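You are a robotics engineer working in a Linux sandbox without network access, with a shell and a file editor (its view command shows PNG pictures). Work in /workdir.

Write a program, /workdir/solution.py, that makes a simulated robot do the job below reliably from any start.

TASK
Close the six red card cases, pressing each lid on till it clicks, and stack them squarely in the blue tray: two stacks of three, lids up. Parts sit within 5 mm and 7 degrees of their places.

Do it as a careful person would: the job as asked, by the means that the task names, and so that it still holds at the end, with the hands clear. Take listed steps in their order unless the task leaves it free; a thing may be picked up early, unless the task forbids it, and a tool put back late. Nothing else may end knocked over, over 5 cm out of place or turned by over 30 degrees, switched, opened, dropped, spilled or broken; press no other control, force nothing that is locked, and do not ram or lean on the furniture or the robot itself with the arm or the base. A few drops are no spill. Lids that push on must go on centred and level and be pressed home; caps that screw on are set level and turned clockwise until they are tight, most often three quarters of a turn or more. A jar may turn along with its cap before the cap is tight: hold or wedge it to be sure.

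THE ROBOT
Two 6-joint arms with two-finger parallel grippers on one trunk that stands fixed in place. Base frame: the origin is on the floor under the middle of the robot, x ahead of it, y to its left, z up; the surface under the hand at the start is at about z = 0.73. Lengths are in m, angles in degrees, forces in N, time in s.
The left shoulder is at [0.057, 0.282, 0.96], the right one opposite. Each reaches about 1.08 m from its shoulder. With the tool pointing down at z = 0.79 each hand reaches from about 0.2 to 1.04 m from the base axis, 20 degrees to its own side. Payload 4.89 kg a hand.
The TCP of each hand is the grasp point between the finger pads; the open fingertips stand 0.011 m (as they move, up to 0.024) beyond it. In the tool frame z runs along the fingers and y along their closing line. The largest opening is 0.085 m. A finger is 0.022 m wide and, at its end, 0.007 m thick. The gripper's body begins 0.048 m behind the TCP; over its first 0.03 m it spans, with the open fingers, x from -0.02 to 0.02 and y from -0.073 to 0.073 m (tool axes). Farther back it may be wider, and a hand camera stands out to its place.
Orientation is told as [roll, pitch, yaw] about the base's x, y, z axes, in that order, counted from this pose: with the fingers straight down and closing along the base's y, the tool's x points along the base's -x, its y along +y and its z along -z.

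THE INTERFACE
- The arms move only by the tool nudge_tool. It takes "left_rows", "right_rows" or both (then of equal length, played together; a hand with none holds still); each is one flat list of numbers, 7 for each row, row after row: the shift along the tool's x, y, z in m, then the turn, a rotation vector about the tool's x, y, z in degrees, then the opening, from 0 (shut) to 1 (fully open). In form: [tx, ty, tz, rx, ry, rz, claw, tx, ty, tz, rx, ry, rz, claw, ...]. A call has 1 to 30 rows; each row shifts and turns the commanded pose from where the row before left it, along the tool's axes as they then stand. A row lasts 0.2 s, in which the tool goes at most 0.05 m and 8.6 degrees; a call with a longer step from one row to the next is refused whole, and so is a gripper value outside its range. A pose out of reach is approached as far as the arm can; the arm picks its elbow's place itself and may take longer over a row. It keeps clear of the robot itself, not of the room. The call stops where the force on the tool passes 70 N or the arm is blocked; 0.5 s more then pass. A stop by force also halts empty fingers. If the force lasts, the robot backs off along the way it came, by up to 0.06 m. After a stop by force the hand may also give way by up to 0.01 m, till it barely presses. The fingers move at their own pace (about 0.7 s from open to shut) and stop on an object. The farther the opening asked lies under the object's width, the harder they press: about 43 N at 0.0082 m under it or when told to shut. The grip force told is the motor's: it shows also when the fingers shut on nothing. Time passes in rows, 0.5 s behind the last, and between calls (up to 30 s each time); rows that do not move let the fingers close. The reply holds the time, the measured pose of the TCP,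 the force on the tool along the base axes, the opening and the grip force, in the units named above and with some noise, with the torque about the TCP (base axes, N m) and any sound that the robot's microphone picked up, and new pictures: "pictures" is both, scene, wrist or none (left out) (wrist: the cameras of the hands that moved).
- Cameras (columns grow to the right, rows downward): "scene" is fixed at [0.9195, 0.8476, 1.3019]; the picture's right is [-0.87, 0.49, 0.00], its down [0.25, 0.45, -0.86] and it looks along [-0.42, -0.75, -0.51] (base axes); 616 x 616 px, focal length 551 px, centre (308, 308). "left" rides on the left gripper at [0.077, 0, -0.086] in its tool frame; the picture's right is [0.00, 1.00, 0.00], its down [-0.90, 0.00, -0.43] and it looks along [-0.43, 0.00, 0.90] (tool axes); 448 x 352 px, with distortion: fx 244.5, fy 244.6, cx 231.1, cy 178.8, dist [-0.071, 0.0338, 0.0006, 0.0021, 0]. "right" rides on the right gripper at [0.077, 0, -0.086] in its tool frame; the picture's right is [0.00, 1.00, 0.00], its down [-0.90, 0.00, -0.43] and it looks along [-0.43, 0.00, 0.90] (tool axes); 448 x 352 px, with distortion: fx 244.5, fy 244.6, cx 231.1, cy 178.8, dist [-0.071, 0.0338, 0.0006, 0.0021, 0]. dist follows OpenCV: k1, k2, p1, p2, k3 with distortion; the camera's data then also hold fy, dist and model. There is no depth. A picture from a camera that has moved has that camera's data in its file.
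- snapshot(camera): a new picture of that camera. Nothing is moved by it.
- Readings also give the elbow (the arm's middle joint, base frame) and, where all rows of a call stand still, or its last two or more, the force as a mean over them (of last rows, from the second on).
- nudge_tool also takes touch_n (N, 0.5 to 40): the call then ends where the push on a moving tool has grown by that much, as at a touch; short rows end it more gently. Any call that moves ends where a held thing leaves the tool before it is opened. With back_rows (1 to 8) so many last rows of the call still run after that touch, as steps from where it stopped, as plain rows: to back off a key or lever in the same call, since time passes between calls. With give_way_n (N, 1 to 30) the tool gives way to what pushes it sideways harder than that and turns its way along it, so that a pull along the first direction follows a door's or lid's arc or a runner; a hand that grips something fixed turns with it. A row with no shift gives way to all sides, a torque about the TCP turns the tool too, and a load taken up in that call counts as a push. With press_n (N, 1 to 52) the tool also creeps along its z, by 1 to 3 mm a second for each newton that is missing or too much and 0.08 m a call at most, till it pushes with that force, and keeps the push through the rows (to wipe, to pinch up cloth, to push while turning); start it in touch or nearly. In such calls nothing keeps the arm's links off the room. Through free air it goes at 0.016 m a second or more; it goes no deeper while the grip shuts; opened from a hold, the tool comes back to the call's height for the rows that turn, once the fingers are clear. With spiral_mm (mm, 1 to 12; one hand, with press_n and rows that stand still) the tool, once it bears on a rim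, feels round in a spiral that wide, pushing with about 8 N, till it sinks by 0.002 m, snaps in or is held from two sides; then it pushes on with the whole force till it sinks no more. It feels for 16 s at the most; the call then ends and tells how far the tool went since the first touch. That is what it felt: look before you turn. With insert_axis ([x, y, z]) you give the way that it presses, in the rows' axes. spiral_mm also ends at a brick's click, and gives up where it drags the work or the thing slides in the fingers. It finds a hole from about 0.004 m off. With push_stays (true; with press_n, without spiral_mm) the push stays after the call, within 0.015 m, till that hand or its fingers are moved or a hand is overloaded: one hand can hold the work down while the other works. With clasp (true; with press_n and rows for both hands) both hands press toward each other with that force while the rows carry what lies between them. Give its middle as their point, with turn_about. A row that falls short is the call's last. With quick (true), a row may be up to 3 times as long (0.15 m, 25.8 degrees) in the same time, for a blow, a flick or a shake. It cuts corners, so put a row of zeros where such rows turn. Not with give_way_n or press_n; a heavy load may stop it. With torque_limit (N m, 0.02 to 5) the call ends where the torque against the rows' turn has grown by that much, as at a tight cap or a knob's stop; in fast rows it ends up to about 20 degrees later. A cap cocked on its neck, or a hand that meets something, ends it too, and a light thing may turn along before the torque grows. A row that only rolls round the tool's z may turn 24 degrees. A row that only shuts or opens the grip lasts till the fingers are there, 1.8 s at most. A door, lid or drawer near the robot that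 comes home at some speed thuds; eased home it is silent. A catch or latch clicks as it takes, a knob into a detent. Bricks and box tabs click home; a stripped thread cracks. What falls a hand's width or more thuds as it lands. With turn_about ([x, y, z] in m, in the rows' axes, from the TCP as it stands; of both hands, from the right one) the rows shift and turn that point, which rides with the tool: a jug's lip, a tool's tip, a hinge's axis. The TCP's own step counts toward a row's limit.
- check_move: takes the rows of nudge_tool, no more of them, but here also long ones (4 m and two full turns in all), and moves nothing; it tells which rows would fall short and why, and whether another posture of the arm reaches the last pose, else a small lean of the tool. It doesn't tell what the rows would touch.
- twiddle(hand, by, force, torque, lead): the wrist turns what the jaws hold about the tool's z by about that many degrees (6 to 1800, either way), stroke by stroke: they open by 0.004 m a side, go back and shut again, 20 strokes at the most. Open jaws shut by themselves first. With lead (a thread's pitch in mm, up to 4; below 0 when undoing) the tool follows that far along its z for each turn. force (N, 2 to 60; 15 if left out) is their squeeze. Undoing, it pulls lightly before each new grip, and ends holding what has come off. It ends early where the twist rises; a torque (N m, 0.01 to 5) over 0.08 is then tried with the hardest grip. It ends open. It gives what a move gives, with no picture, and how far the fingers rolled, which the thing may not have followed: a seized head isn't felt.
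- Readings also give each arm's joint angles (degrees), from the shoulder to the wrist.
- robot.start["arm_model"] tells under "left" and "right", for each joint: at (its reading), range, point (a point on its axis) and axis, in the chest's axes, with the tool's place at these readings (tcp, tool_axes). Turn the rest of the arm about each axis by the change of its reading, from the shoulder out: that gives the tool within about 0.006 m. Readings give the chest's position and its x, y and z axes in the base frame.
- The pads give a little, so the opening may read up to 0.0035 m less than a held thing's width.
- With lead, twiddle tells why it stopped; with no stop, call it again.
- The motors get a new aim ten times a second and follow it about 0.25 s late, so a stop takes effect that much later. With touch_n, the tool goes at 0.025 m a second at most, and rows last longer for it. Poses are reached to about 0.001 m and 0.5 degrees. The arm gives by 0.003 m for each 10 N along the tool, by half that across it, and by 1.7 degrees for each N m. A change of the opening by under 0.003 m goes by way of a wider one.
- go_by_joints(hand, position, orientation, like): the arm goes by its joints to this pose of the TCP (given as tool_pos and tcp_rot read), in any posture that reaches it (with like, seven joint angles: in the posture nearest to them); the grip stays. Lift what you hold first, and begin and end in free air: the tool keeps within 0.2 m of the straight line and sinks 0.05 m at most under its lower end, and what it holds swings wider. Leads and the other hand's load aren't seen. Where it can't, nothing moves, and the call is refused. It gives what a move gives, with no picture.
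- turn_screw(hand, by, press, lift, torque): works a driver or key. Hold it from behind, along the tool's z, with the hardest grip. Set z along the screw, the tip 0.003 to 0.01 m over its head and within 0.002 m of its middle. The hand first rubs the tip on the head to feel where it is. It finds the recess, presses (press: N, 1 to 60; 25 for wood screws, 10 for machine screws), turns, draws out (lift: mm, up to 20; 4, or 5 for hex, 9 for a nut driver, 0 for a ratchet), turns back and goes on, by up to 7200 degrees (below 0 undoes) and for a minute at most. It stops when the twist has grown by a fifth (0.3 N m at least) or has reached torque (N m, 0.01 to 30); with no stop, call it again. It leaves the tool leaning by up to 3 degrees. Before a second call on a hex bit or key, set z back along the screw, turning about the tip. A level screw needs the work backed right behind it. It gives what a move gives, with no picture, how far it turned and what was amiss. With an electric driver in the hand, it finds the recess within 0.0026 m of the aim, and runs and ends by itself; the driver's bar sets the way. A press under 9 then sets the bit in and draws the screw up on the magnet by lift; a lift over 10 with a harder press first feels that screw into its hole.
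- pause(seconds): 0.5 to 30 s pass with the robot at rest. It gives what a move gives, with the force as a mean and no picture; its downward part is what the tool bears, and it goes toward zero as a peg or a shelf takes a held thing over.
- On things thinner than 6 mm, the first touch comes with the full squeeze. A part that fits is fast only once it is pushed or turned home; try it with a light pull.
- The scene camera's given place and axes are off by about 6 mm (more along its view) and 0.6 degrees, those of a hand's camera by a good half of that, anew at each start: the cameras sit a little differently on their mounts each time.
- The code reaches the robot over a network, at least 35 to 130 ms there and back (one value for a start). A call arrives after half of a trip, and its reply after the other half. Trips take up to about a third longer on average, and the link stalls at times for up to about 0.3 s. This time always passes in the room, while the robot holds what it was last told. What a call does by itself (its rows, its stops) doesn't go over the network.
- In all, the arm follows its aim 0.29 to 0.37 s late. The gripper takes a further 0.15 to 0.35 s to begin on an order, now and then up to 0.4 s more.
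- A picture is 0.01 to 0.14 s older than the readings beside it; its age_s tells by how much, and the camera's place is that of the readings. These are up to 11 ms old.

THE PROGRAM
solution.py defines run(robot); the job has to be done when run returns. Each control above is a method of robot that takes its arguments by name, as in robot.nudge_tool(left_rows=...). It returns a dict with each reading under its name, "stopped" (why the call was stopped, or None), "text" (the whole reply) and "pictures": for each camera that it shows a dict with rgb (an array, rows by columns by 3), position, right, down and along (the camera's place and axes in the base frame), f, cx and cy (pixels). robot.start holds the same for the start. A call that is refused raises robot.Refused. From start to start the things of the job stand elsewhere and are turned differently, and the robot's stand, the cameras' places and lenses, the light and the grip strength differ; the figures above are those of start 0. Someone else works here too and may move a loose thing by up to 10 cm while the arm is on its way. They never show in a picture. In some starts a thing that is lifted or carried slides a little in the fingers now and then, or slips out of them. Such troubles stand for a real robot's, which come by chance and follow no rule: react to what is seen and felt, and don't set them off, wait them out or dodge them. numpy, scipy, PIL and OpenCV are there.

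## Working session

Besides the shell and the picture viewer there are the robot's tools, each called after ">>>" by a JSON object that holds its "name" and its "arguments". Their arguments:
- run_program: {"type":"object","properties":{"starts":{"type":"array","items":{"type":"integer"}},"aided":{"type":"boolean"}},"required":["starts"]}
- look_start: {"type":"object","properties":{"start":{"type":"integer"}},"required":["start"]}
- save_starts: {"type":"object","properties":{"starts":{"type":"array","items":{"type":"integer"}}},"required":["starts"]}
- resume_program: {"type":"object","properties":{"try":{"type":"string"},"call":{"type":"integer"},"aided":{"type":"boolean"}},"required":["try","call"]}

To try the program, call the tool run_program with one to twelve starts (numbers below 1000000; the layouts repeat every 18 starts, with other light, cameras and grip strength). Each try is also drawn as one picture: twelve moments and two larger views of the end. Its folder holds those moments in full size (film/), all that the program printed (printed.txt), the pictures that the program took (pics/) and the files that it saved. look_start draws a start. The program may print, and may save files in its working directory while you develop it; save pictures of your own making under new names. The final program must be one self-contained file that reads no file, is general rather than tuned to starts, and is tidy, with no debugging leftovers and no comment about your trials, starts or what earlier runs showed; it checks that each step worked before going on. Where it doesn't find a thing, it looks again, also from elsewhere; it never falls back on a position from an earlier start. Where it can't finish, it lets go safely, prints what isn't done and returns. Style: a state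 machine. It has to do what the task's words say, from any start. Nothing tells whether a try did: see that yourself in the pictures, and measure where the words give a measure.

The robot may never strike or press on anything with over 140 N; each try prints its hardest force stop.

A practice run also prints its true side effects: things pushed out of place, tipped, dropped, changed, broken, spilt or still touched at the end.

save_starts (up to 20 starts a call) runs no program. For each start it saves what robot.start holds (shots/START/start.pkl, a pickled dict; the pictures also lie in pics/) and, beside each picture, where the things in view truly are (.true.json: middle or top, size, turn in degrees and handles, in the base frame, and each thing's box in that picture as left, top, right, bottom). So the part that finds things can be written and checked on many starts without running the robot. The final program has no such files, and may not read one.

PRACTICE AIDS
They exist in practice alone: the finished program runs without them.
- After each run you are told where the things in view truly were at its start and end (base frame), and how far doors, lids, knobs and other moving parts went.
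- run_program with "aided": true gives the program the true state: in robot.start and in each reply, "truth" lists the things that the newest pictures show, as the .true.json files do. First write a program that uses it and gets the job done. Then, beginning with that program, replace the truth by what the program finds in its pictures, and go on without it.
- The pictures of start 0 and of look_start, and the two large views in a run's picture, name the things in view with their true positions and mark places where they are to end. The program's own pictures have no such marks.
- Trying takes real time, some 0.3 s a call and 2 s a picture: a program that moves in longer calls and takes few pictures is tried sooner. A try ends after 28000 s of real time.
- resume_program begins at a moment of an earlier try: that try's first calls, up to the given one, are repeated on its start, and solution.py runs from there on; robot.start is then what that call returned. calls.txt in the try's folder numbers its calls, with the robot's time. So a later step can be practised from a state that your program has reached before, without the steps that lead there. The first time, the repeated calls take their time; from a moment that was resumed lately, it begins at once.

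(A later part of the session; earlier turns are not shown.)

```bash
cd /workdir && wc -l src/*.py && cat src/a_head.py src/b_geom.py src/c_arm.py src/d_things.py
```

```text
   15 src/a_head.py
   70 src/b_geom.py
  181 src/c_arm.py
  172 src/d_things.py
  397 src/e_vision.py
  331 src/f_plan.py
  549 src/g_job.py
 1715 total
"""Closes six card cases and stacks them in the tray, two stacks of three.

The job is a state machine (see Job).  Lengths are in m, angles in degrees.  A pose is a
4 x 4 matrix in the base frame.
"""
import copy
import itertools
import math
from dataclasses import dataclass, replace
from enum import Enum, auto

import cv2
import numpy as np
from scipy.optimize import linear_sum_assignment, linprog
from scipy.spatial.transform import Rotation
# ---------------------------------------------------------------------------- geometry

DOWN = np.diag([-1.0, 1.0, -1.0, 1.0])      # a tool that points straight down, yaw 0


def shift(x=0.0, y=0.0, z=0.0):
    pose = np.eye(4)
    pose[:3, 3] = x, y, z
    return pose


def turn(axis, degrees):
    i, j = {"x": (1, 2), "y": (2, 0), "z": (0, 1)}[axis]
    c, s = math.cos(math.radians(degrees)), math.sin(math.radians(degrees))
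    pose = np.eye(4)
    pose[i, i], pose[i, j], pose[j, i], pose[j, j] = c, -s, s, c
    return pose


def spin(vector):
    """The turn by a rotation vector given in radians."""
    pose = np.eye(4)
    pose[:3, :3] = cv2.Rodrigues(np.asarray(vector, float))[0]
    return pose


def inverse(pose):
    result = np.eye(4)
    result[:3, :3] = pose[:3, :3].T
    result[:3, 3] = -pose[:3, :3].T @ pose[:3, 3]
    return result


def apply(pose, points):
    return np.asarray(points, float) @ pose[:3, :3].T + pose[:3, 3]


def rotvec(pose):
    return Rotation.from_matrix(pose[:3, :3]).as_rotvec()


def raised(pose, height):
    return shift(z=height) @ pose


def flat_pose(x, y, z, yaw):
    return shift(x, y, z) @ turn("z", yaw)


def yaw_of(pose):
    return math.degrees(math.atan2(pose[1, 0], pose[0, 0]))


def tilt_of(pose):
    return math.degrees(math.acos(min(1.0, abs(pose[2, 2]))))


def wrap(angle, period=360.0):
    return (angle + period / 2) % period - period / 2


def apart(a, b):
    """The level distance between two poses."""
    return math.hypot(a[0, 3] - b[0, 3], a[1, 3] - b[1, 3])


def cross(a, b):
    return np.array([a[1] * b[2] - a[2] * b[1], a[2] * b[0] - a[0] * b[2], a[0] * b[1] - a[1] * b[0]])


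# -------------------------------------------------------------------------------- arms

ROW_SHIFT, ROW_TURN = 0.045, 8.3    # the longest row that is sent
MAX_OPENING = 0.085
MIN_ELBOW = 8.0                     # a straighter arm is out of reach
MIN_WRIST = 9.0                     # nearer to its stretched pose the wrist would whirl
LOWEST_WRIST = 0.85                 # any lower, the forearm would come near the table


class Arm:
    """One arm: its kinematics, the pose it was last sent to and its camera's true mount."""

    def __init__(self, name, start):
        model = start["arm_model"][name]
        point, axis = np.array(model["point"]), np.array(model["axis"])

        def in_plane(link):
            return np.linalg.norm(link - axis[1] * (link @ axis[1]))

        self.name = name
        self.side = 1 if name == "left" else -1
        self.root = point[0] + start["chest position"]
        self.upper, self.fore = in_plane(point[3] - point[1]), in_plane(point[4] - point[3])
        self.offset = abs((point[5] - point[0]) @ axis[1])
        self.wrist = abs((point[6] - point[5]) @ axis[5])
        self.hand = abs((np.array(model["tcp"]) - point[5]) @ axis[6])
        self.low, self.high = (np.delete(model["range"], 2, axis=0) + [1.5, -1.5]).T
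        self.low[2] = MIN_ELBOW
        self.low[4], self.high[4] = MIN_WRIST, 180.0 - MIN_WRIST
        self.mount = np.eye(4)
        self.claw = 1.0
        self.read(start)
        self.aim = self.pose

    def read(self, reply):
        roll, pitch, yaw = reply[self.name + "_tcp_rot"]
        self.pose = (shift(*reply[self.name + "_tool_pos"])
                     @ turn("z", yaw) @ turn("y", pitch) @ turn("x", roll) @ DOWN)
        self.force = np.array(reply[self.name + "_force"])
        self.torque = np.array(reply[self.name + "_wrist_torque"])
        self.opening = reply[self.name + "_opening"]

    def joints(self, pose, margin=0.0):
        """The joint angles for a tool pose with the elbow up, or None if one is within margin of its end."""
        tool_x, tool_z = pose[:3, 0], pose[:3, 2]
        centre = pose[:3, 3] - self.hand * tool_z - self.root
        radius = math.hypot(centre[0], centre[1])
        if radius < 2 * self.offset:
            return None
        heading = math.atan2(centre[1], centre[0]) + self.side * math.asin(self.offset / radius)
        ahead = np.array([math.cos(heading), math.sin(heading), 0.0])
        normal = np.array([-ahead[1], ahead[0], 0.0])
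        link = cross(tool_z, normal)
        link /= max(math.sqrt(link @ link), 1e-9)
        end = centre - self.wrist * link
        out, up = end @ ahead, end[2]
        bend = (out ** 2 + up ** 2 - self.upper ** 2 - self.fore ** 2) / (2 * self.upper * self.fore)
        if abs(bend) > 1 or self.root[2] + min(up, centre[2]) < LOWEST_WRIST:
            return None
        elbow = math.acos(bend)
        shoulder = (math.atan2(out, up)
                    - math.atan2(self.fore * math.sin(elbow), self.upper + self.fore * bend))
        angles = np.degrees([
            -self.side * heading, shoulder, elbow,
            shoulder + elbow - math.atan2(-link[2], link @ ahead),
            math.acos(np.clip(-self.side * tool_z @ normal, -1, 1)),
            -self.side * math.atan2(cross(tool_x, link) @ tool_z, -link @ tool_x)])
        return angles if np.all((angles >= self.low + margin) & (angles <= self.high - margin)) else None

    def reaches(self, pose, margin, elbow):
        """Whether the arm gets to the pose with its elbow bent by at least this much."""
        angles = self.joints(pose, margin)
        return angles is not None and angles[2] > elbow

    def forward(self, angles):
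        base, shoulder, elbow, pitch, swing, roll = angles
        return (shift(*self.root) @ turn("z", -self.side * base) @ shift(y=-self.side * self.offset)
                @ turn("y", shoulder) @ shift(z=self.upper) @ turn("y", elbow) @ shift(z=self.fore)
                @ turn("y", -pitch) @ shift(x=self.wrist) @ turn("x", self.side * (swing - 90))
                @ DOWN @ turn("z", -self.side * roll) @ shift(z=self.hand))

    def follows(self, poses):
        """Whether the arm gets through these poses without a jump of a joint."""
        before = None
        for pose in poses:
            angles = self.joints(pose)
            if angles is None or (before is not None and np.abs(angles - before).max() > 45):
                return False
            before = angles
        return True

    def line(self, start, goal, step=ROW_SHIFT):
        """Poses, a row apart, from start to goal: straight if the arm can, else by its joints."""
        change = goal @ inverse(start)
        way = goal[:3, 3] - start[:3, 3]
        twist = math.degrees(math.atan2(change[1, 0] - change[0, 1], change[0, 0] + change[1, 1]))
        lean = rotvec(turn("z", -twist) @ change)
        for yaw in (twist, twist - math.copysign(360, twist)):
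            angle = math.hypot(yaw, math.degrees(np.linalg.norm(lean)))
            count = max(1, math.ceil(np.linalg.norm(way) / step), math.ceil(angle / ROW_TURN))
            poses = []
            for share in np.arange(1, count + 1) / count:
                pose = turn("z", yaw * share) @ spin(lean * share) @ start
                pose[:3, 3] = start[:3, 3] + way * share
                poses.append(pose)
            if count == 1 or self.follows(poses) or (start is self.aim and self.joints(start) is None):
                return poses
        return self.arc(start, goal)

    def arc(self, start, goal):
        first, last = self.joints(start), self.joints(goal)
        if first is None or last is None:
            return None
        count = math.ceil(np.abs(last - first).sum() / ROW_TURN
                          + np.linalg.norm(goal[:3, 3] - start[:3, 3]) / ROW_SHIFT)
        poses = [self.forward(first + (last - first) * i / count) for i in range(1, count)] + [goal]
        lowest = min(start[2, 3], goal[2, 3])
        return [raised(pose, max(0.0, lowest - pose[2, 3])) for pose in poses]

    def route(self, *stops, step=ROW_SHIFT):
        """The poses from the present aim through the stops, or None if there is no way."""
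        poses = []
        for start, goal in zip((self.aim,) + stops, stops):
            leg = self.line(start, goal, step)
            if leg is None:
                return None
            poses += leg
        return poses


class Robot:
    """Sends paths to the arms and keeps their readings."""

    def __init__(self, link):
        self.link = link
        self.arms = [Arm(name, link.start) for name in ("left", "right")]
        self.reply = link.start
        self.clicks = 0

    def other(self, arm):
        return self.arms[arm is self.arms[0]]

    def play(self, paths, rest=1, **options):
        """Plays {arm: poses} together, then some still rows.  True if nothing stopped it."""
        count = max(len(poses) for poses in paths.values()) + rest
        paths = {arm: poses + poses[-1:] * (count - len(poses)) for arm, poses in paths.items()}
        for first in range(0, count, 30):
            rows = {}
            for arm, poses in paths.items():
                numbers = rows[arm.name + "_rows"] = []
                for pose in poses[first:first + 30]:
                    step = inverse(arm.aim) @ pose
                    numbers += [*step[:3, 3], *np.degrees(rotvec(step)), arm.claw]
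                    arm.aim = pose
            rows = {key: [round(float(v), 7) for v in numbers] for key, numbers in rows.items()}
            self.reply = self.link.nudge_tool(**rows, **options)
            self.clicks += sum(line.startswith("heard") and "snap" in line
                               for line in self.reply["text"].splitlines())
            for arm in self.arms:
                arm.read(self.reply)
            for arm in paths:
                self.track(arm)
            if self.reply["stopped"]:
                return False
        return True

    def track(self, arm):
        """Draws the remembered aim toward the measured pose, so that errors do not add up."""
        error = inverse(arm.aim) @ arm.pose
        if self.reply["stopped"]:
            arm.aim = arm.pose
        elif np.linalg.norm(arm.force) < 2.5:
            gain = 1.0 if np.linalg.norm(error[:3, 3]) > 0.003 else 0.75
            arm.aim = arm.aim @ shift(*error[:3, 3] * gain) @ spin(rotvec(error) * gain ** 2)

    def touched(self):
        return "as much as was asked" in (self.reply["stopped"] or "")

    def lost(self, arm):
        stopped = self.reply["stopped"] or ""
        return f"{arm.name} hand" in stopped and "left the tool" in stopped

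# ------------------------------------------------------------------------------ things

TABLE_Z, BOARD_Z = 0.730, 0.742
BOARD_HALF = np.array([0.44, 0.17])
POCKETS = (-0.058, 0.058)           # along the tray
POCKET_FLOOR = 0.0057
HALF = np.array([0.0625, 0.040])    # half the length and width of a base, a lid or a case
HEIGHT, CASE_HEIGHT = 0.022, 0.025
LID_ON = CASE_HEIGHT - HEIGHT       # a closed lid's underside above its base's
DIVIDER = 0.0375                    # from a base's middle to the wall across it
CASES, STACK_HEIGHT = 6, 3


@dataclass(frozen=True, eq=False)
class Kind:
    """A sort of thing.  Its outline is a pile of rectangles, each given as (inset, height).

    A pile that begins above 0 tells that the thing's foot does not show."""
    name: str
    colour: str
    half: np.ndarray
    profile: tuple

    @property
    def height(self):
        return self.profile[-1][1]


BASE = Kind("base", "red", HALF, ((0.0, 0.0), (0.0, 0.002), (0.0032, HEIGHT)))
LID = Kind("lid", "red", HALF, ((0.0003, 0.0), (0.0003, 0.0185), (0.0036, HEIGHT)))
UPTURNED = Kind("upturned lid", "red", HALF, ((0.0036, 0.0), (0.0005, 0.0035), (0.0006, HEIGHT)))
CASE = Kind("case", "red", HALF, ((0.0, 0.0), (0.0003, 0.0215), (0.0036, CASE_HEIGHT)))
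STACKED = Kind("stacked case", "red", HALF, CASE.profile[1:])
TRAY = Kind("tray", "blue", np.array([0.106, 0.0705]), ((0.0003, 0.0), (0.0003, 0.014)))
RAIL = Kind("rail", "wood", np.array([BOARD_HALF[0], 0.004]), ((0.0, 0.02), (0.0, 0.024)))
BOARD = Kind("board", "grey", BOARD_HALF, ((0.0, 0.0), (0.0, BOARD_Z - TABLE_Z)))


def lattice(xs, ys, zs):
    return np.array(list(itertools.product(xs, ys, zs)))


@dataclass(eq=False)
class Thing:
    """The pose is that of the middle of the underside, with x along the length and z up."""
    kind: Kind
    pose: np.ndarray

    def corners(self):
        x, y = self.kind.half
        return apply(self.pose, lattice((-x, x), (-y, y), (0, self.kind.height)))

    def face(self):
        """Points all over the thing's top."""
        x, y = self.kind.half - 0.004
        return apply(self.pose, lattice(np.linspace(-x, x, 13), np.linspace(-y, y, 9), [self.kind.height]))

    def top_at(self, points):
        """The height of the thing's top at each point's place, and the table's beside it."""
        local, up = apply(inverse(self.pose), points), self.pose[2, :3]
        rise = (self.kind.height - local[:, 2]) / up[2]
        over = np.all(np.abs(local[:, :2] + rise[:, None] * up[:2]) < self.kind.half, axis=1)
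        return np.where(over, points[:, 2] + rise, TABLE_Z)

    def overlaps(self, other):
        return np.any(self.top_at(other.face()) > TABLE_Z)

    def lies_on(self, other):
        face = other.face()
        return np.any(self.top_at(face) > face[:, 2] + 0.001) and self.pose[2, 3] > other.pose[2, 3]

    def sits_at(self, pose):
        return (apart(self.pose, pose) < 0.0033 and abs(self.pose[2, 3] - pose[2, 3]) < 0.005
                and abs(wrap(yaw_of(self.pose) - yaw_of(pose), 180)) < 3.5 and tilt_of(self.pose) < 2.5)

    @property
    def lies_flat(self):
        return tilt_of(self.pose) < 0.5 and abs(self.pose[2, 3] - BOARD_Z) < 0.002


class World:
    """Where everything is believed to be."""

    def __init__(self, tray, rail):
        if apply(inverse(rail.pose), tray.pose[:3, 3])[1] > 0:
            rail.pose = rail.pose @ turn("z", 180)      # its y points away from the board
        self.tray, self.rail = tray, rail
        self.parts = []         # those that are loose
        self.stacks = ([], [])
        self.fallen = []        # parts that slipped out of a hand, as they were last held
        self.closed = 0

    @property
    def board(self):
        return self.rail.pose @ shift(y=RAIL.half[1] - BOARD_HALF[1])

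    @property
    def stacked(self):
        return self.stacks[0] + self.stacks[1]

    def of(self, *kinds):
        return [part for part in self.parts if part.kind in kinds]

    def place(self, pocket, level):
        """Where the case at this level of this pocket's stack belongs."""
        return self.tray.pose @ flat_pose(POCKETS[pocket], 0, POCKET_FLOOR + level * CASE_HEIGHT, 90)

    def sort_stacks(self):
        """Counts just those cases as stacked that sit at their places."""
        for pocket, stack in enumerate(self.stacks):
            if stack and not stack[-1].sits_at(self.place(pocket, len(stack) - 1)):
                self.parts.append(Thing(CASE, stack.pop().pose))
            for case in sorted(self.of(CASE), key=lambda case: case.pose[2, 3]):
                if len(stack) < STACK_HEIGHT and case.sits_at(self.place(pocket, len(stack))):
                    self.parts.remove(case)
                    stack.append(Thing(STACKED, case.pose))

    def follow(self, moved, before):
        """Moves the tray and the stacks along with the one of them that was seen to have moved."""
        change = moved.pose @ inverse(before)
        for thing in (self.tray, *self.stacked):
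            if thing is not moved:
                thing.pose = change @ thing.pose

    def base_under(self, lid):
        """The base that a lid has sunk onto without a click, if any."""
        return next((base for base in self.of(BASE) if lid.sits_at(raised(base.pose, LID_ON + 0.002))), None)

    def join(self, lid, base):
        self.parts.remove(lid)
        base.kind = CASE
        self.closed += 1

    def covered(self, thing, but=None):
        return any(part.lies_on(thing) for part in self.parts if part not in (thing, but))

    def overhang(self, points):
        """How far each point is outside the board."""
        return np.max(np.abs(apply(inverse(self.board), points)[..., :2]) - BOARD_HALF, axis=-1)

    @property
    def furniture(self):
        return [Thing(BOARD, raised(self.board, -BOARD.height)), self.rail, self.tray, *self.stacked]

    def rest(self, pose, under=(), lean=(0, 0)):
        """The pose of a part that has come to rest there, its weight at lean from its middle."""
        flat = flat_pose(*pose[:2, 3], 0, yaw_of(pose))
        foot = lattice(np.linspace(-HALF[0], HALF[0], 41), np.linspace(-HALF[1], HALF[1], 27), [1.0])
        heights = np.max([thing.top_at(apply(flat, foot)) for thing in (*self.furniture, *under)], axis=0)
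        along, across, height = linprog([*lean, 1], A_ub=-foot, b_ub=-heights, bounds=(None, None)).x
        return flat @ shift(z=height) @ spin(np.arctan([across, -along, 0]))

    def blocked(self, points, margin, but=None):
        """For each point, whether it is in or under something."""
        result = points[..., 2] < TABLE_Z + margin
        for thing in (*self.furniture, *self.parts):
            if thing is not but:
                local = apply(inverse(thing.pose), points)
                result |= ((np.abs(local[..., 0]) < thing.kind.half[0] + margin)
                           & (np.abs(local[..., 1]) < thing.kind.half[1] + margin)
                           & (local[..., 2] < thing.kind.height + margin))
        return result

    def free_spots(self, but=None):
        """Poses on the board where a part would lie with room for the fingers beside it."""
        board = self.board
        spots = np.array([board @ flat_pose(*spot[:2], 0, spot[2]) for spot in lattice(
            np.arange(-0.38, 0.39, 0.02), np.arange(-0.12, 0.111, 0.0115 * 2), (0, 45, 90, 135))])
        room = lattice(np.linspace(-0.072, 0.072, 9), np.linspace(-0.05, 0.05, 7), [0.01])
        points = np.einsum("sij,pj->spi", spots[:, :3, :3], room) + spots[:, None, :3, 3]
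        return spots[~self.blocked(points, 0.002, but).any(axis=1) & (self.overhang(points).max(axis=1) < 0.012)]
```

```bash
cd /workdir && cat src/e_vision.py
```

```text
# ------------------------------------------------------------------------------ vision

# Where the open fingers and the gripper's body may be in a hand camera's picture.
GRIPPER = np.array([(0, 352), (0, 290), (70, 258), (110, 206), (168, 206), (168, 268), (140, 334),
                    (325, 334), (300, 268), (300, 206), (356, 206), (400, 262), (448, 280), (448, 352)])
GRIPPER_BODY = 330                  # the first row of the picture in which it may be
SIDES = tuple(itertools.product((0, 1), (-1, 1)))      # of a rectangle: the axis it crosses, and where
SIDE_POINTS = 40
PADS = shift(z=0.014)               # the point of a held part about which it swings
DARK = 24                           # no colour can be told in a pixel darker than this
GOOD_MATCH = 0.55


def balanced(rgb):
    """The picture without its colour cast, judged by what is nearly grey in it."""
    pixels = rgb[::4, ::4].reshape(-1, 3)
    red, green, blue = pixels.T
    grey = pixels[(np.abs(1.955 * green - red - blue) < 0.09 * green) & (np.abs(red - blue) < 0.38 * green)
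                  & (green > 60) & (pixels.max(axis=1) < 235)]
    if len(grey) < 100:
        return rgb
    return np.float32(rgb / np.median(grey / grey.mean(axis=1, keepdims=True), axis=0))


class Picture:
    """A hand camera's picture, rid of its distortion and split into the colours that matter."""

    def __init__(self, shot, arm):
        self.arm = arm
        self.lens = np.array([[shot["f"], 0, shot["cx"] - 0.5],
                              [0, shot.get("fy", shot["f"]), shot["cy"] - 0.5], [0, 0, 1]])
        u, _, v = np.linalg.svd(np.column_stack([shot["right"], shot["down"], shot["along"]]))
        self.given = shift(*shot["position"])
        self.given[:3, :3] = u @ v
        rgb = cv2.undistort(np.asarray(shot["rgb"], np.float32), self.lens, np.asarray(shot.get("dist", [0.0] * 5)))
        self.clear = np.zeros(rgb.shape[:2], np.float32)
        self.clear[3:-3, 3:-3] = 1
        cv2.fillPoly(self.clear, [GRIPPER], 0)
        self.rgb = balanced(cv2.GaussianBlur(rgb, (0, 0), 0.6))
        self.glare = np.float32(rgb[..., 0] > 245)
        red, green, blue = cv2.split(self.rgb)
        redness = red - green - 2.5 * np.maximum(green - blue - 2, 0)
        self.mask = {"red": np.float32(redness > 8 + 0.02 * red),
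                     "blue": np.float32((blue - red > 6 + 0.14 * blue) & (blue > green)),
                     "wood": np.float32((red - blue > 6 + 0.14 * red) & (red > green)
                                        & (green - blue > 0.4 * (red - blue)))}

    @property
    def pose(self):
        return self.given @ self.arm.mount

    def project(self, points):
        local = apply(inverse(self.pose), points) @ self.lens.T
        return local[..., :2] / np.maximum(local[..., 2:], 1e-3)

    @staticmethod
    def sample(layer, pixels):
        flat = np.float32(pixels).reshape(-1, pixels.shape[-2], 2)
        values = cv2.remap(layer, flat, None, cv2.INTER_LINEAR)
        return values.reshape(pixels.shape[:-1] + layer.shape[2:])

    def without(self, things, margin=2):
        """The picture with what these things cover, and margin pixels more, marked as saying nothing."""
        covered = np.zeros(self.clear.shape, np.uint8)
        for thing in things:
            if apply(inverse(self.pose), thing.corners())[:, 2].min() > 0.01:
                cv2.fillConvexPoly(covered, cv2.convexHull(np.int32(self.project(thing.corners()))), 1)
        picture = copy.copy(self)
        picture.clear = self.clear * (1 - (cv2.dilate if margin > 0 else cv2.erode)(covered, None, iterations=abs(margin)))
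        return picture

    def outline(self, thing):
        """Points on the thing's silhouette, in its own frame, the way it runs there, and their sides."""
        eye = apply(inverse(thing.pose), self.pose[:3, 3])
        inset, height = np.array(thing.kind.profile).T
        points, runs, sides = [], [], []
        for index, (axis, sign) in enumerate(SIDES):
            out = thing.kind.half[axis] - inset
            if height[0] > 0 and sign * eye[axis] > out[0]:
                continue
            edge = np.argmax((out - sign * eye[axis]) / np.maximum(eye[2] - height, 1e-3))
            reach = max(thing.kind.half[1 - axis] - 0.009, 0.001)
            side = np.zeros((SIDE_POINTS, 3))
            side[:, axis], side[:, 2] = sign * out[edge], height[edge]
            side[:, 1 - axis] = np.linspace(-reach, reach, SIDE_POINTS)
            points.append(side)
            runs.append(np.tile(np.eye(3)[1 - axis] * sign * (1 - 2 * axis), (SIDE_POINTS, 1)))
            sides += [index] * SIDE_POINTS
        return np.vstack(points), np.vstack(runs), np.array(sides)

    def edges(self, thing, reach):
        """Looks for the thing's silhouette within reach of where its pose puts it."""
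        points, runs, sides = self.outline(thing)
        pixels = self.project(apply(thing.pose, points))
        along = self.project(apply(thing.pose, points + 0.001 * runs)) - pixels
        normals = along[:, ::-1] * [-1, 1] / np.maximum(np.linalg.norm(along, axis=1), 1e-9)[:, None]
        scale = self.lens[0, 0] / np.linalg.norm(thing.pose[:3, 3] - self.pose[:3, 3])
        count = int(2 * max(2.5, reach * scale))

        def across(layer, steps):
            return self.sample(layer, pixels[:, None] + steps[..., None] * normals[:, None])

        # The nearest border of the thing's colour ...
        steps = np.arange(-count - 2, count + 6) / 2
        inside = across(self.mask[thing.kind.colour], steps[None]) > 0.5
        border = inside[:, :-7] & inside[:, 2:-5] & ~inside[:, 3:-4] & ~inside[:, 7:]
        nearness = border / (1 + np.abs(steps[2:-5] - 0.5))
        bordered = border.any(axis=1)
        # ... and the steepest change of colour beside it.
        steps = steps[2 + nearness.argmax(axis=1), None] + np.arange(-7, 6) / 2
        colours = across(self.rgb, steps)
        colours = 3 * colours - 2 * colours.mean(axis=2, keepdims=True)
        contrast = np.linalg.norm(colours - colours[:, -1:], axis=2)
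        drop = contrast[:, :-2] - contrast[:, 2:]
        before, middle, after = drop[:, :-2], drop[:, 1:-1], drop[:, 2:]
        peaks = middle * ((middle >= before) & (middle >= after)) * np.exp(-(np.arange(-4, 5) / 3.5) ** 2)
        best = np.arange(len(points)), peaks.argmax(axis=1)
        bend = np.minimum((before - 2 * middle + after)[best], -1e-6)
        offset = steps[:, 2:-2][best] + (before - after)[best] / bend / 4
        # A bright fringe beyond the border is a gleaming edge, whose place cannot be told.
        light = across(self.rgb[..., 0], offset[:, None] + [-1.5, 0.75, 1.5, 2.25, 3, 4.5, 6])
        around = np.maximum(light[:, 0], light[:, 4:].min(axis=1))
        gleam = bordered & (light[:, 1:4].max(axis=1) > 1.08 * around + 4) & (thing.kind.colour == "red")
        shaded = ~bordered & (across(self.rgb, np.array([[-2.5]])).max(axis=(1, 2)) < DARK)
        visible = (across(self.clear, steps[:, [0, -1]]).min(axis=1) > 0.9) & ~shaded
        found = bordered & (peaks[best] > 2) & visible & ~gleam
        places = np.sum(pixels * normals, axis=1) + offset
        return Edges(self, thing, points[found], normals[found], places[found], sides[found],
                     np.bincount(sides[visible], minlength=len(SIDES)),
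                     np.bincount(sides[visible & gleam], minlength=len(SIDES)), scale)


@dataclass
class Edges:
    """Silhouette points found in one picture: each fixes one pixel coordinate along its normal."""
    picture: Picture
    thing: Thing
    points: np.ndarray
    normals: np.ndarray
    places: np.ndarray
    sides: np.ndarray
    visible: np.ndarray     # for each side, how many points were in view
    gleaming: np.ndarray    # and how many of these were passed over
    scale: float            # pixels per m

    def misfit(self):
        """The misses in pixels, and how they change with the thing's pose and the camera's mount."""
        relative = inverse(self.picture.pose) @ self.thing.pose
        local = apply(relative, self.points)
        pixels = self.picture.project(apply(self.thing.pose, self.points))
        across = self.normals * np.diag(self.picture.lens)[:2] / local[:, 2:]
        slope = np.column_stack([across, -np.sum(across * local[:, :2], axis=1) / local[:, 2]])
        own = slope @ relative[:3, :3]
        return (np.sum(pixels * self.normals, axis=1) - self.places,
                np.hstack([own, np.cross(self.points, own)]), -np.hstack([slope, np.cross(local, slope)]))


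def spread(level, vertical, tilt, yaw):
    """How far a pose may be off, as the six standard deviations of its shift and turn."""
    return np.array([level, level, vertical, *np.radians([tilt, tilt, yaw])])


def on_the_level(level, yaw):
    """The spread of a thing that keeps its height and tilt."""
    return spread(level, 0.0001, 0.02, yaw)


def difference(pose, prior):
    error = inverse(prior) @ pose
    return np.concatenate([error[:3, 3], rotvec(error)])


def changed(pose, step):
    return pose @ shift(*step[:3]) @ spin(step[3:])


def corrected(pose, seen, doubt):
    """The pose moved to the one seen: by half of a change within its doubt, and not where that is 0."""
    change = difference(seen, pose)
    return changed(pose, (change - np.clip(change / 2, -doubt, doubt)) * (doubt > 0))


def fit(things, pictures, spreads, reaches, arms=()):
    """Moves the things (and the arms' camera mounts) till their silhouettes match the pictures."""
    if not things:
        return
    priors = [thing.pose for thing in things] + [np.eye(4)] * len(arms)
    weights = np.concatenate(list(spreads) + [spread(0.003, 0.004, 0.4, 0.4)] * len(arms)) ** -2.0
    slot = {owner: np.arange(6) + 6 * i for i, owner in enumerate([*things, *arms])}
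    for reach in reaches:
        found = [picture.edges(thing, reach) for thing in things for picture in pictures]
        found = [edges for edges in found if len(edges.points) >= 8]
        for softness in (reach * 500 + 0.5, reach * 200 + 0.5, 0.7):
            poses = [thing.pose for thing in things] + [arm.mount for arm in arms]
            matrix = np.diag(weights)
            vector = weights * np.concatenate([difference(*pair) for pair in zip(poses, priors)])
            for edges in found:
                miss, slopes, by_mount = edges.misfit()
                index = slot[edges.thing]
                if edges.picture.arm in arms:
                    slopes, index = np.hstack([slopes, by_mount]), np.concatenate([index, slot[edges.picture.arm]])
                weighted = slopes.T / (1 + (miss / softness) ** 2) / 2.0 ** 2
                matrix[np.ix_(index, index)] += weighted @ slopes
                vector[index] += weighted @ miss
            steps = -np.linalg.solve(matrix, vector)
            for thing in things:
                thing.pose = changed(thing.pose, steps[slot[thing]])
            for arm in arms:
                arm.mount = changed(arm.mount, steps[slot[arm]])


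def tally(thing, pictures, slack):
    """For each side of the thing, the silhouette points that match and those that are in view."""
    hits, visible = np.zeros((2, len(SIDES)))
    for picture in pictures:
        edges = picture.edges(thing, max(slack, 0.003))
        near = np.abs(edges.misfit()[0]) < max(1.3, slack * edges.scale)
        hits += np.bincount(edges.sides[near], minlength=len(SIDES)) + edges.gleaming
        visible += edges.visible
    return hits, visible


def match(thing, pictures, slack=0.001):
    """The share of the thing's visible silhouette that the pictures bear out."""
    hits, visible = tally(thing, pictures, slack)
    return hits.sum() / max(SIDE_POINTS, visible.sum())


def support(thing, pictures):
    """How many more points of the thing's silhouette the pictures bear out than they speak against."""
    hits, visible = tally(thing, pictures, 0.001)
    return 2 * hits.sum() - visible.sum()


def belied(thing, pictures):
    """Whether the thing's ends, or its sides, are in view but not where its pose puts them."""
    hits, visible = (counts.reshape(2, 2).sum(axis=1) + 12 for counts in tally(thing, pictures, 0.005))
    return np.any(hits < 0.55 * visible)


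def lay(part, pictures, world):
    """Fits a loose part as it rests on the furniture.  Near an edge it may lie flat or be tipped over it."""
    options = []
    for lean in ((0, 0), (-0.007, 0), (0.007, 0), (0, -0.007), (0, 0.007)):
        start = world.rest(part.pose, lean=lean)
        if not any(np.allclose(start, other, atol=0.01) for other, _ in options):
            option = Thing(part.kind, start)
            for reach in (0.008, 0.005, 0.003):
                fit([option], pictures, [on_the_level(0.008, 6)], [reach])
                option.pose = world.rest(option.pose, lean=lean)
            options.append((start, option))
    part.pose = max((option for _, option in options),
                    key=lambda option: match(option, pictures) + 0.05 * option.lies_flat).pose


def openness(part, pictures):
    """How much darker the part's inner walls look than its floor: about 0 for one with a top."""
    shades, weights = [0.0], [1e-6]
    for picture, (axis, sign) in itertools.product(pictures, SIDES):
        eye = apply(inverse(part.pose), picture.pose[:3, 3])
        wall = sign * (HALF[axis] - 0.004)
        slope = sign * (wall - eye[axis]) / (eye[2] - HEIGHT)
        if not 0.1 < slope < 1.3:
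            continue
        points = np.zeros((2, 12, 3))
        points[..., 1 - axis] = np.linspace(-0.023, 0.023, 12)
        points[..., axis] = [[wall], [wall - sign * 0.0055]]
        points[..., 2] = [[0.012], [0.002]]
        pixels = picture.project(apply(part.pose, points))
        visible = picture.sample(picture.clear, pixels).min(axis=0) > 0.9
        light = np.log(picture.sample(picture.rgb, pixels).mean(axis=2) + 3)
        if visible.sum() > 5:
            shades.append(np.median((light[1] - light[0])[visible]))
            weights.append(min(slope, 0.6) ** 2 / (eye @ eye))
    return np.average(shades, weights=weights)


def division(part, pictures, place):
    """How sharp a line a wall across an open part would draw on its floor at this place."""
    lines, weights = [0.0], [1e-6]
    for picture in pictures:
        eye = apply(inverse(part.pose), picture.pose[:3, 3])
        pixel = np.linalg.norm(eye) / picture.lens[0, 0]
        inner = HALF - 0.0065 - 2 * pixel
        near, far, top = (rim + (rim - eye[:2]) * HEIGHT / (eye[2] - HEIGHT) for rim in (-inner, inner, place))
        low, high = np.maximum(-inner, near), np.minimum(inner, far)    # the floor that is in view
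        margin = 0.003 + 3 * pixel
        xs = np.arange(max(low[0], min(place, top[0]) - margin), min(high[0], max(place, top[0]) + margin), pixel / 2)
        if high[1] - low[1] < 0.02 or len(xs) < 9 or not any(xs[4] < x < xs[-4] for x in (place, top[0])):
            continue
        floor = lattice(xs, np.linspace(low[1], high[1], 15), [0.001]).reshape(-1, 15, 3)
        pixels = picture.project(apply(part.pose, floor))
        visible = picture.sample(picture.clear, pixels).min(axis=0) > 0.9
        if visible.sum() > 7:
            light = np.log(picture.sample(picture.rgb, pixels).mean(axis=2) + 8)[:, visible]
            lines.append(np.abs(np.median(light[:-8] - 2 * light[4:-4] + light[8:], axis=1)).max())
            weights.append(pixel ** -2)
    return np.average(lines, weights=weights)


def classify(part, pictures):
    """A base has a wall across it; an upturned lid is open but has none."""
    if openness(part, pictures) < 0.36:
        return LID
    return BASE if max(division(part, pictures, place) for place in (-DIVIDER, DIVIDER)) > 0.16 else UPTURNED


def find_rectangles(pictures, kind, centre, limit, least, level=BOARD_Z):
    """Lays the pictures on a level and picks out up to limit rectangles of this kind's colour."""
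    cell = 0.004
    xs, ys = (np.arange(-0.6, 0.6, cell) + middle for middle in centre)
    grid = np.dstack([*np.meshgrid(xs, ys), np.full((len(ys), len(xs)), level + kind.height * 0.6)])
    colour, seen = np.zeros(grid.shape[:2]), np.zeros(grid.shape[:2])
    for picture in pictures:
        pixels = picture.project(grid)
        sight = grid - picture.pose[:3, 3]
        weight = picture.sample(picture.clear, pixels) * (sight[..., 2] ** 2 / np.sum(sight ** 2, axis=2)) ** 2
        mask = filled(picture.mask[kind.colour])
        hidden = np.maximum(picture.glare, picture.mask["red"]) * (1 - mask)
        weight *= 1 - picture.sample(hidden, pixels)
        colour += weight * picture.sample(mask, pixels)
        seen += weight
    evidence = np.float32(np.clip((3 * colour - 1.3 * seen) / (seen + 0.02), -1, 1))
    cells = int(np.linalg.norm(kind.half + 0.012) / cell)
    dx, dy = np.meshgrid(*[np.arange(-cells, cells + 1) * cell] * 2)
    yaws = np.arange(0, 180, 0.32 / kind.half[0])
    scores = np.zeros((len(yaws), *evidence.shape), np.float32)
    for score, yaw in zip(scores, np.radians(yaws)):
        beyond = np.maximum(np.abs(dx * np.cos(yaw) + dy * np.sin(yaw)) - kind.half[0],
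                            np.abs(dy * np.cos(yaw) - dx * np.sin(yaw)) - kind.half[1])
        inside, ring = beyond < 0, (beyond > 0.003) & (beyond < 0.012)
        stencil = np.float32(0.7 * inside / inside.sum() - 0.3 * ring / ring.sum())
        score[:] = cv2.filter2D(evidence, -1, stencil, borderType=cv2.BORDER_CONSTANT)
    things = []
    while len(things) < limit and scores.max() > least:
        which, row, column = np.unravel_index(scores.argmax(), scores.shape)
        things.append(Thing(kind, flat_pose(xs[column], ys[row], level, yaws[which])))
        local = np.abs(apply(inverse(things[-1].pose), grid)[..., :2])
        scores[:, np.all(local < kind.half + 0.6 * kind.half[1], axis=2)] = -1
    return things


def find_one(pictures, kind, centre):
    """The tray or the rail, or None if the pictures do not show it."""
    candidates = find_rectangles(pictures, kind, centre, 3, 0.3)
    for thing in candidates:
        fit([thing], pictures, [on_the_level(0.02, 6)], (0.015, 0.008, 0.005))
    return next((thing for thing in candidates if match(thing, pictures, 0.004) > 0.4), None)


def find_topmost(pictures, world, clear, hidden):
    """The part that best explains the red that the others leave over.  It may lie on any of them."""
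    pictures = [picture.without(clear) for picture in pictures]
    remains = [picture.without(hidden) for picture in pictures]
    pictures = [picture.without(hidden, margin=-5) for picture in pictures]
    starts = [raised(part.pose, height) for part in hidden for height in (0.005, 0.013, part.kind.height)]
    for level in {BOARD_Z, *(round(part.pose[2, 3] + part.kind.height, 2) for part in hidden + world.stacked)}:
        for found in find_rectangles(remains, LID, world.board[:2, 3], 2, 0.25, level):
            starts += [found.pose, world.rest(found.pose, clear + hidden)]
    options = [Thing(LID, start) for start in starts]
    for option in options:
        fit([option], pictures, [spread(0.01, 0.008, 8, 8)], (0.015, 0.01, 0.006, 0.003))
    best = max(options, key=lambda option: support(option, pictures), default=None)
    if best is None or match(best, pictures) < 0.35:
        return None
    best.kind = classify(best, pictures)
    return best


def is_red(part, pictures):
    """Whether the part, or something that lies on it, may still be where it was."""
    red = seen = 1e-6
    for picture in pictures:
        pixels = picture.project(part.face()[None])
        weights = picture.sample(picture.clear, pixels)
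        red += np.sum(weights * picture.sample(np.maximum(filled(picture.mask["red"]), picture.glare), pixels))
        seen += np.sum(weights)
    return red > 0.8 * seen


def find_in_hand(part, picture, others):
    """A held part as the hand's camera sees it, or None.  It may have slid or swung between the pads."""
    picture = picture.without(others)
    cv2.fillPoly(picture.clear, [GRIPPER], 1)
    picture.clear[GRIPPER_BODY:] = 0
    options = [Thing(part.kind, part.pose @ PADS @ turn("y", swing) @ inverse(PADS)) for swing in (0, -10, 10)]
    for option in options:
        fit([option], [picture], [np.array([0.006, 0.001, 0.005, 0.003, 0.1, 0.004])], (0.012, 0.006, 0.003, 0.002))
    best = max(options, key=lambda option: support(option, [picture]) + 8 * (option is options[0]))
    return best if match(best, [picture]) > 0.4 else None


def filled(mask):
    """The mask with the holes that glare leaves in it closed."""
    contours, _ = cv2.findContours(np.uint8(mask), cv2.RETR_EXTERNAL, cv2.CHAIN_APPROX_SIMPLE)
    return cv2.drawContours(mask.copy(), contours, -1, 1, cv2.FILLED)
```

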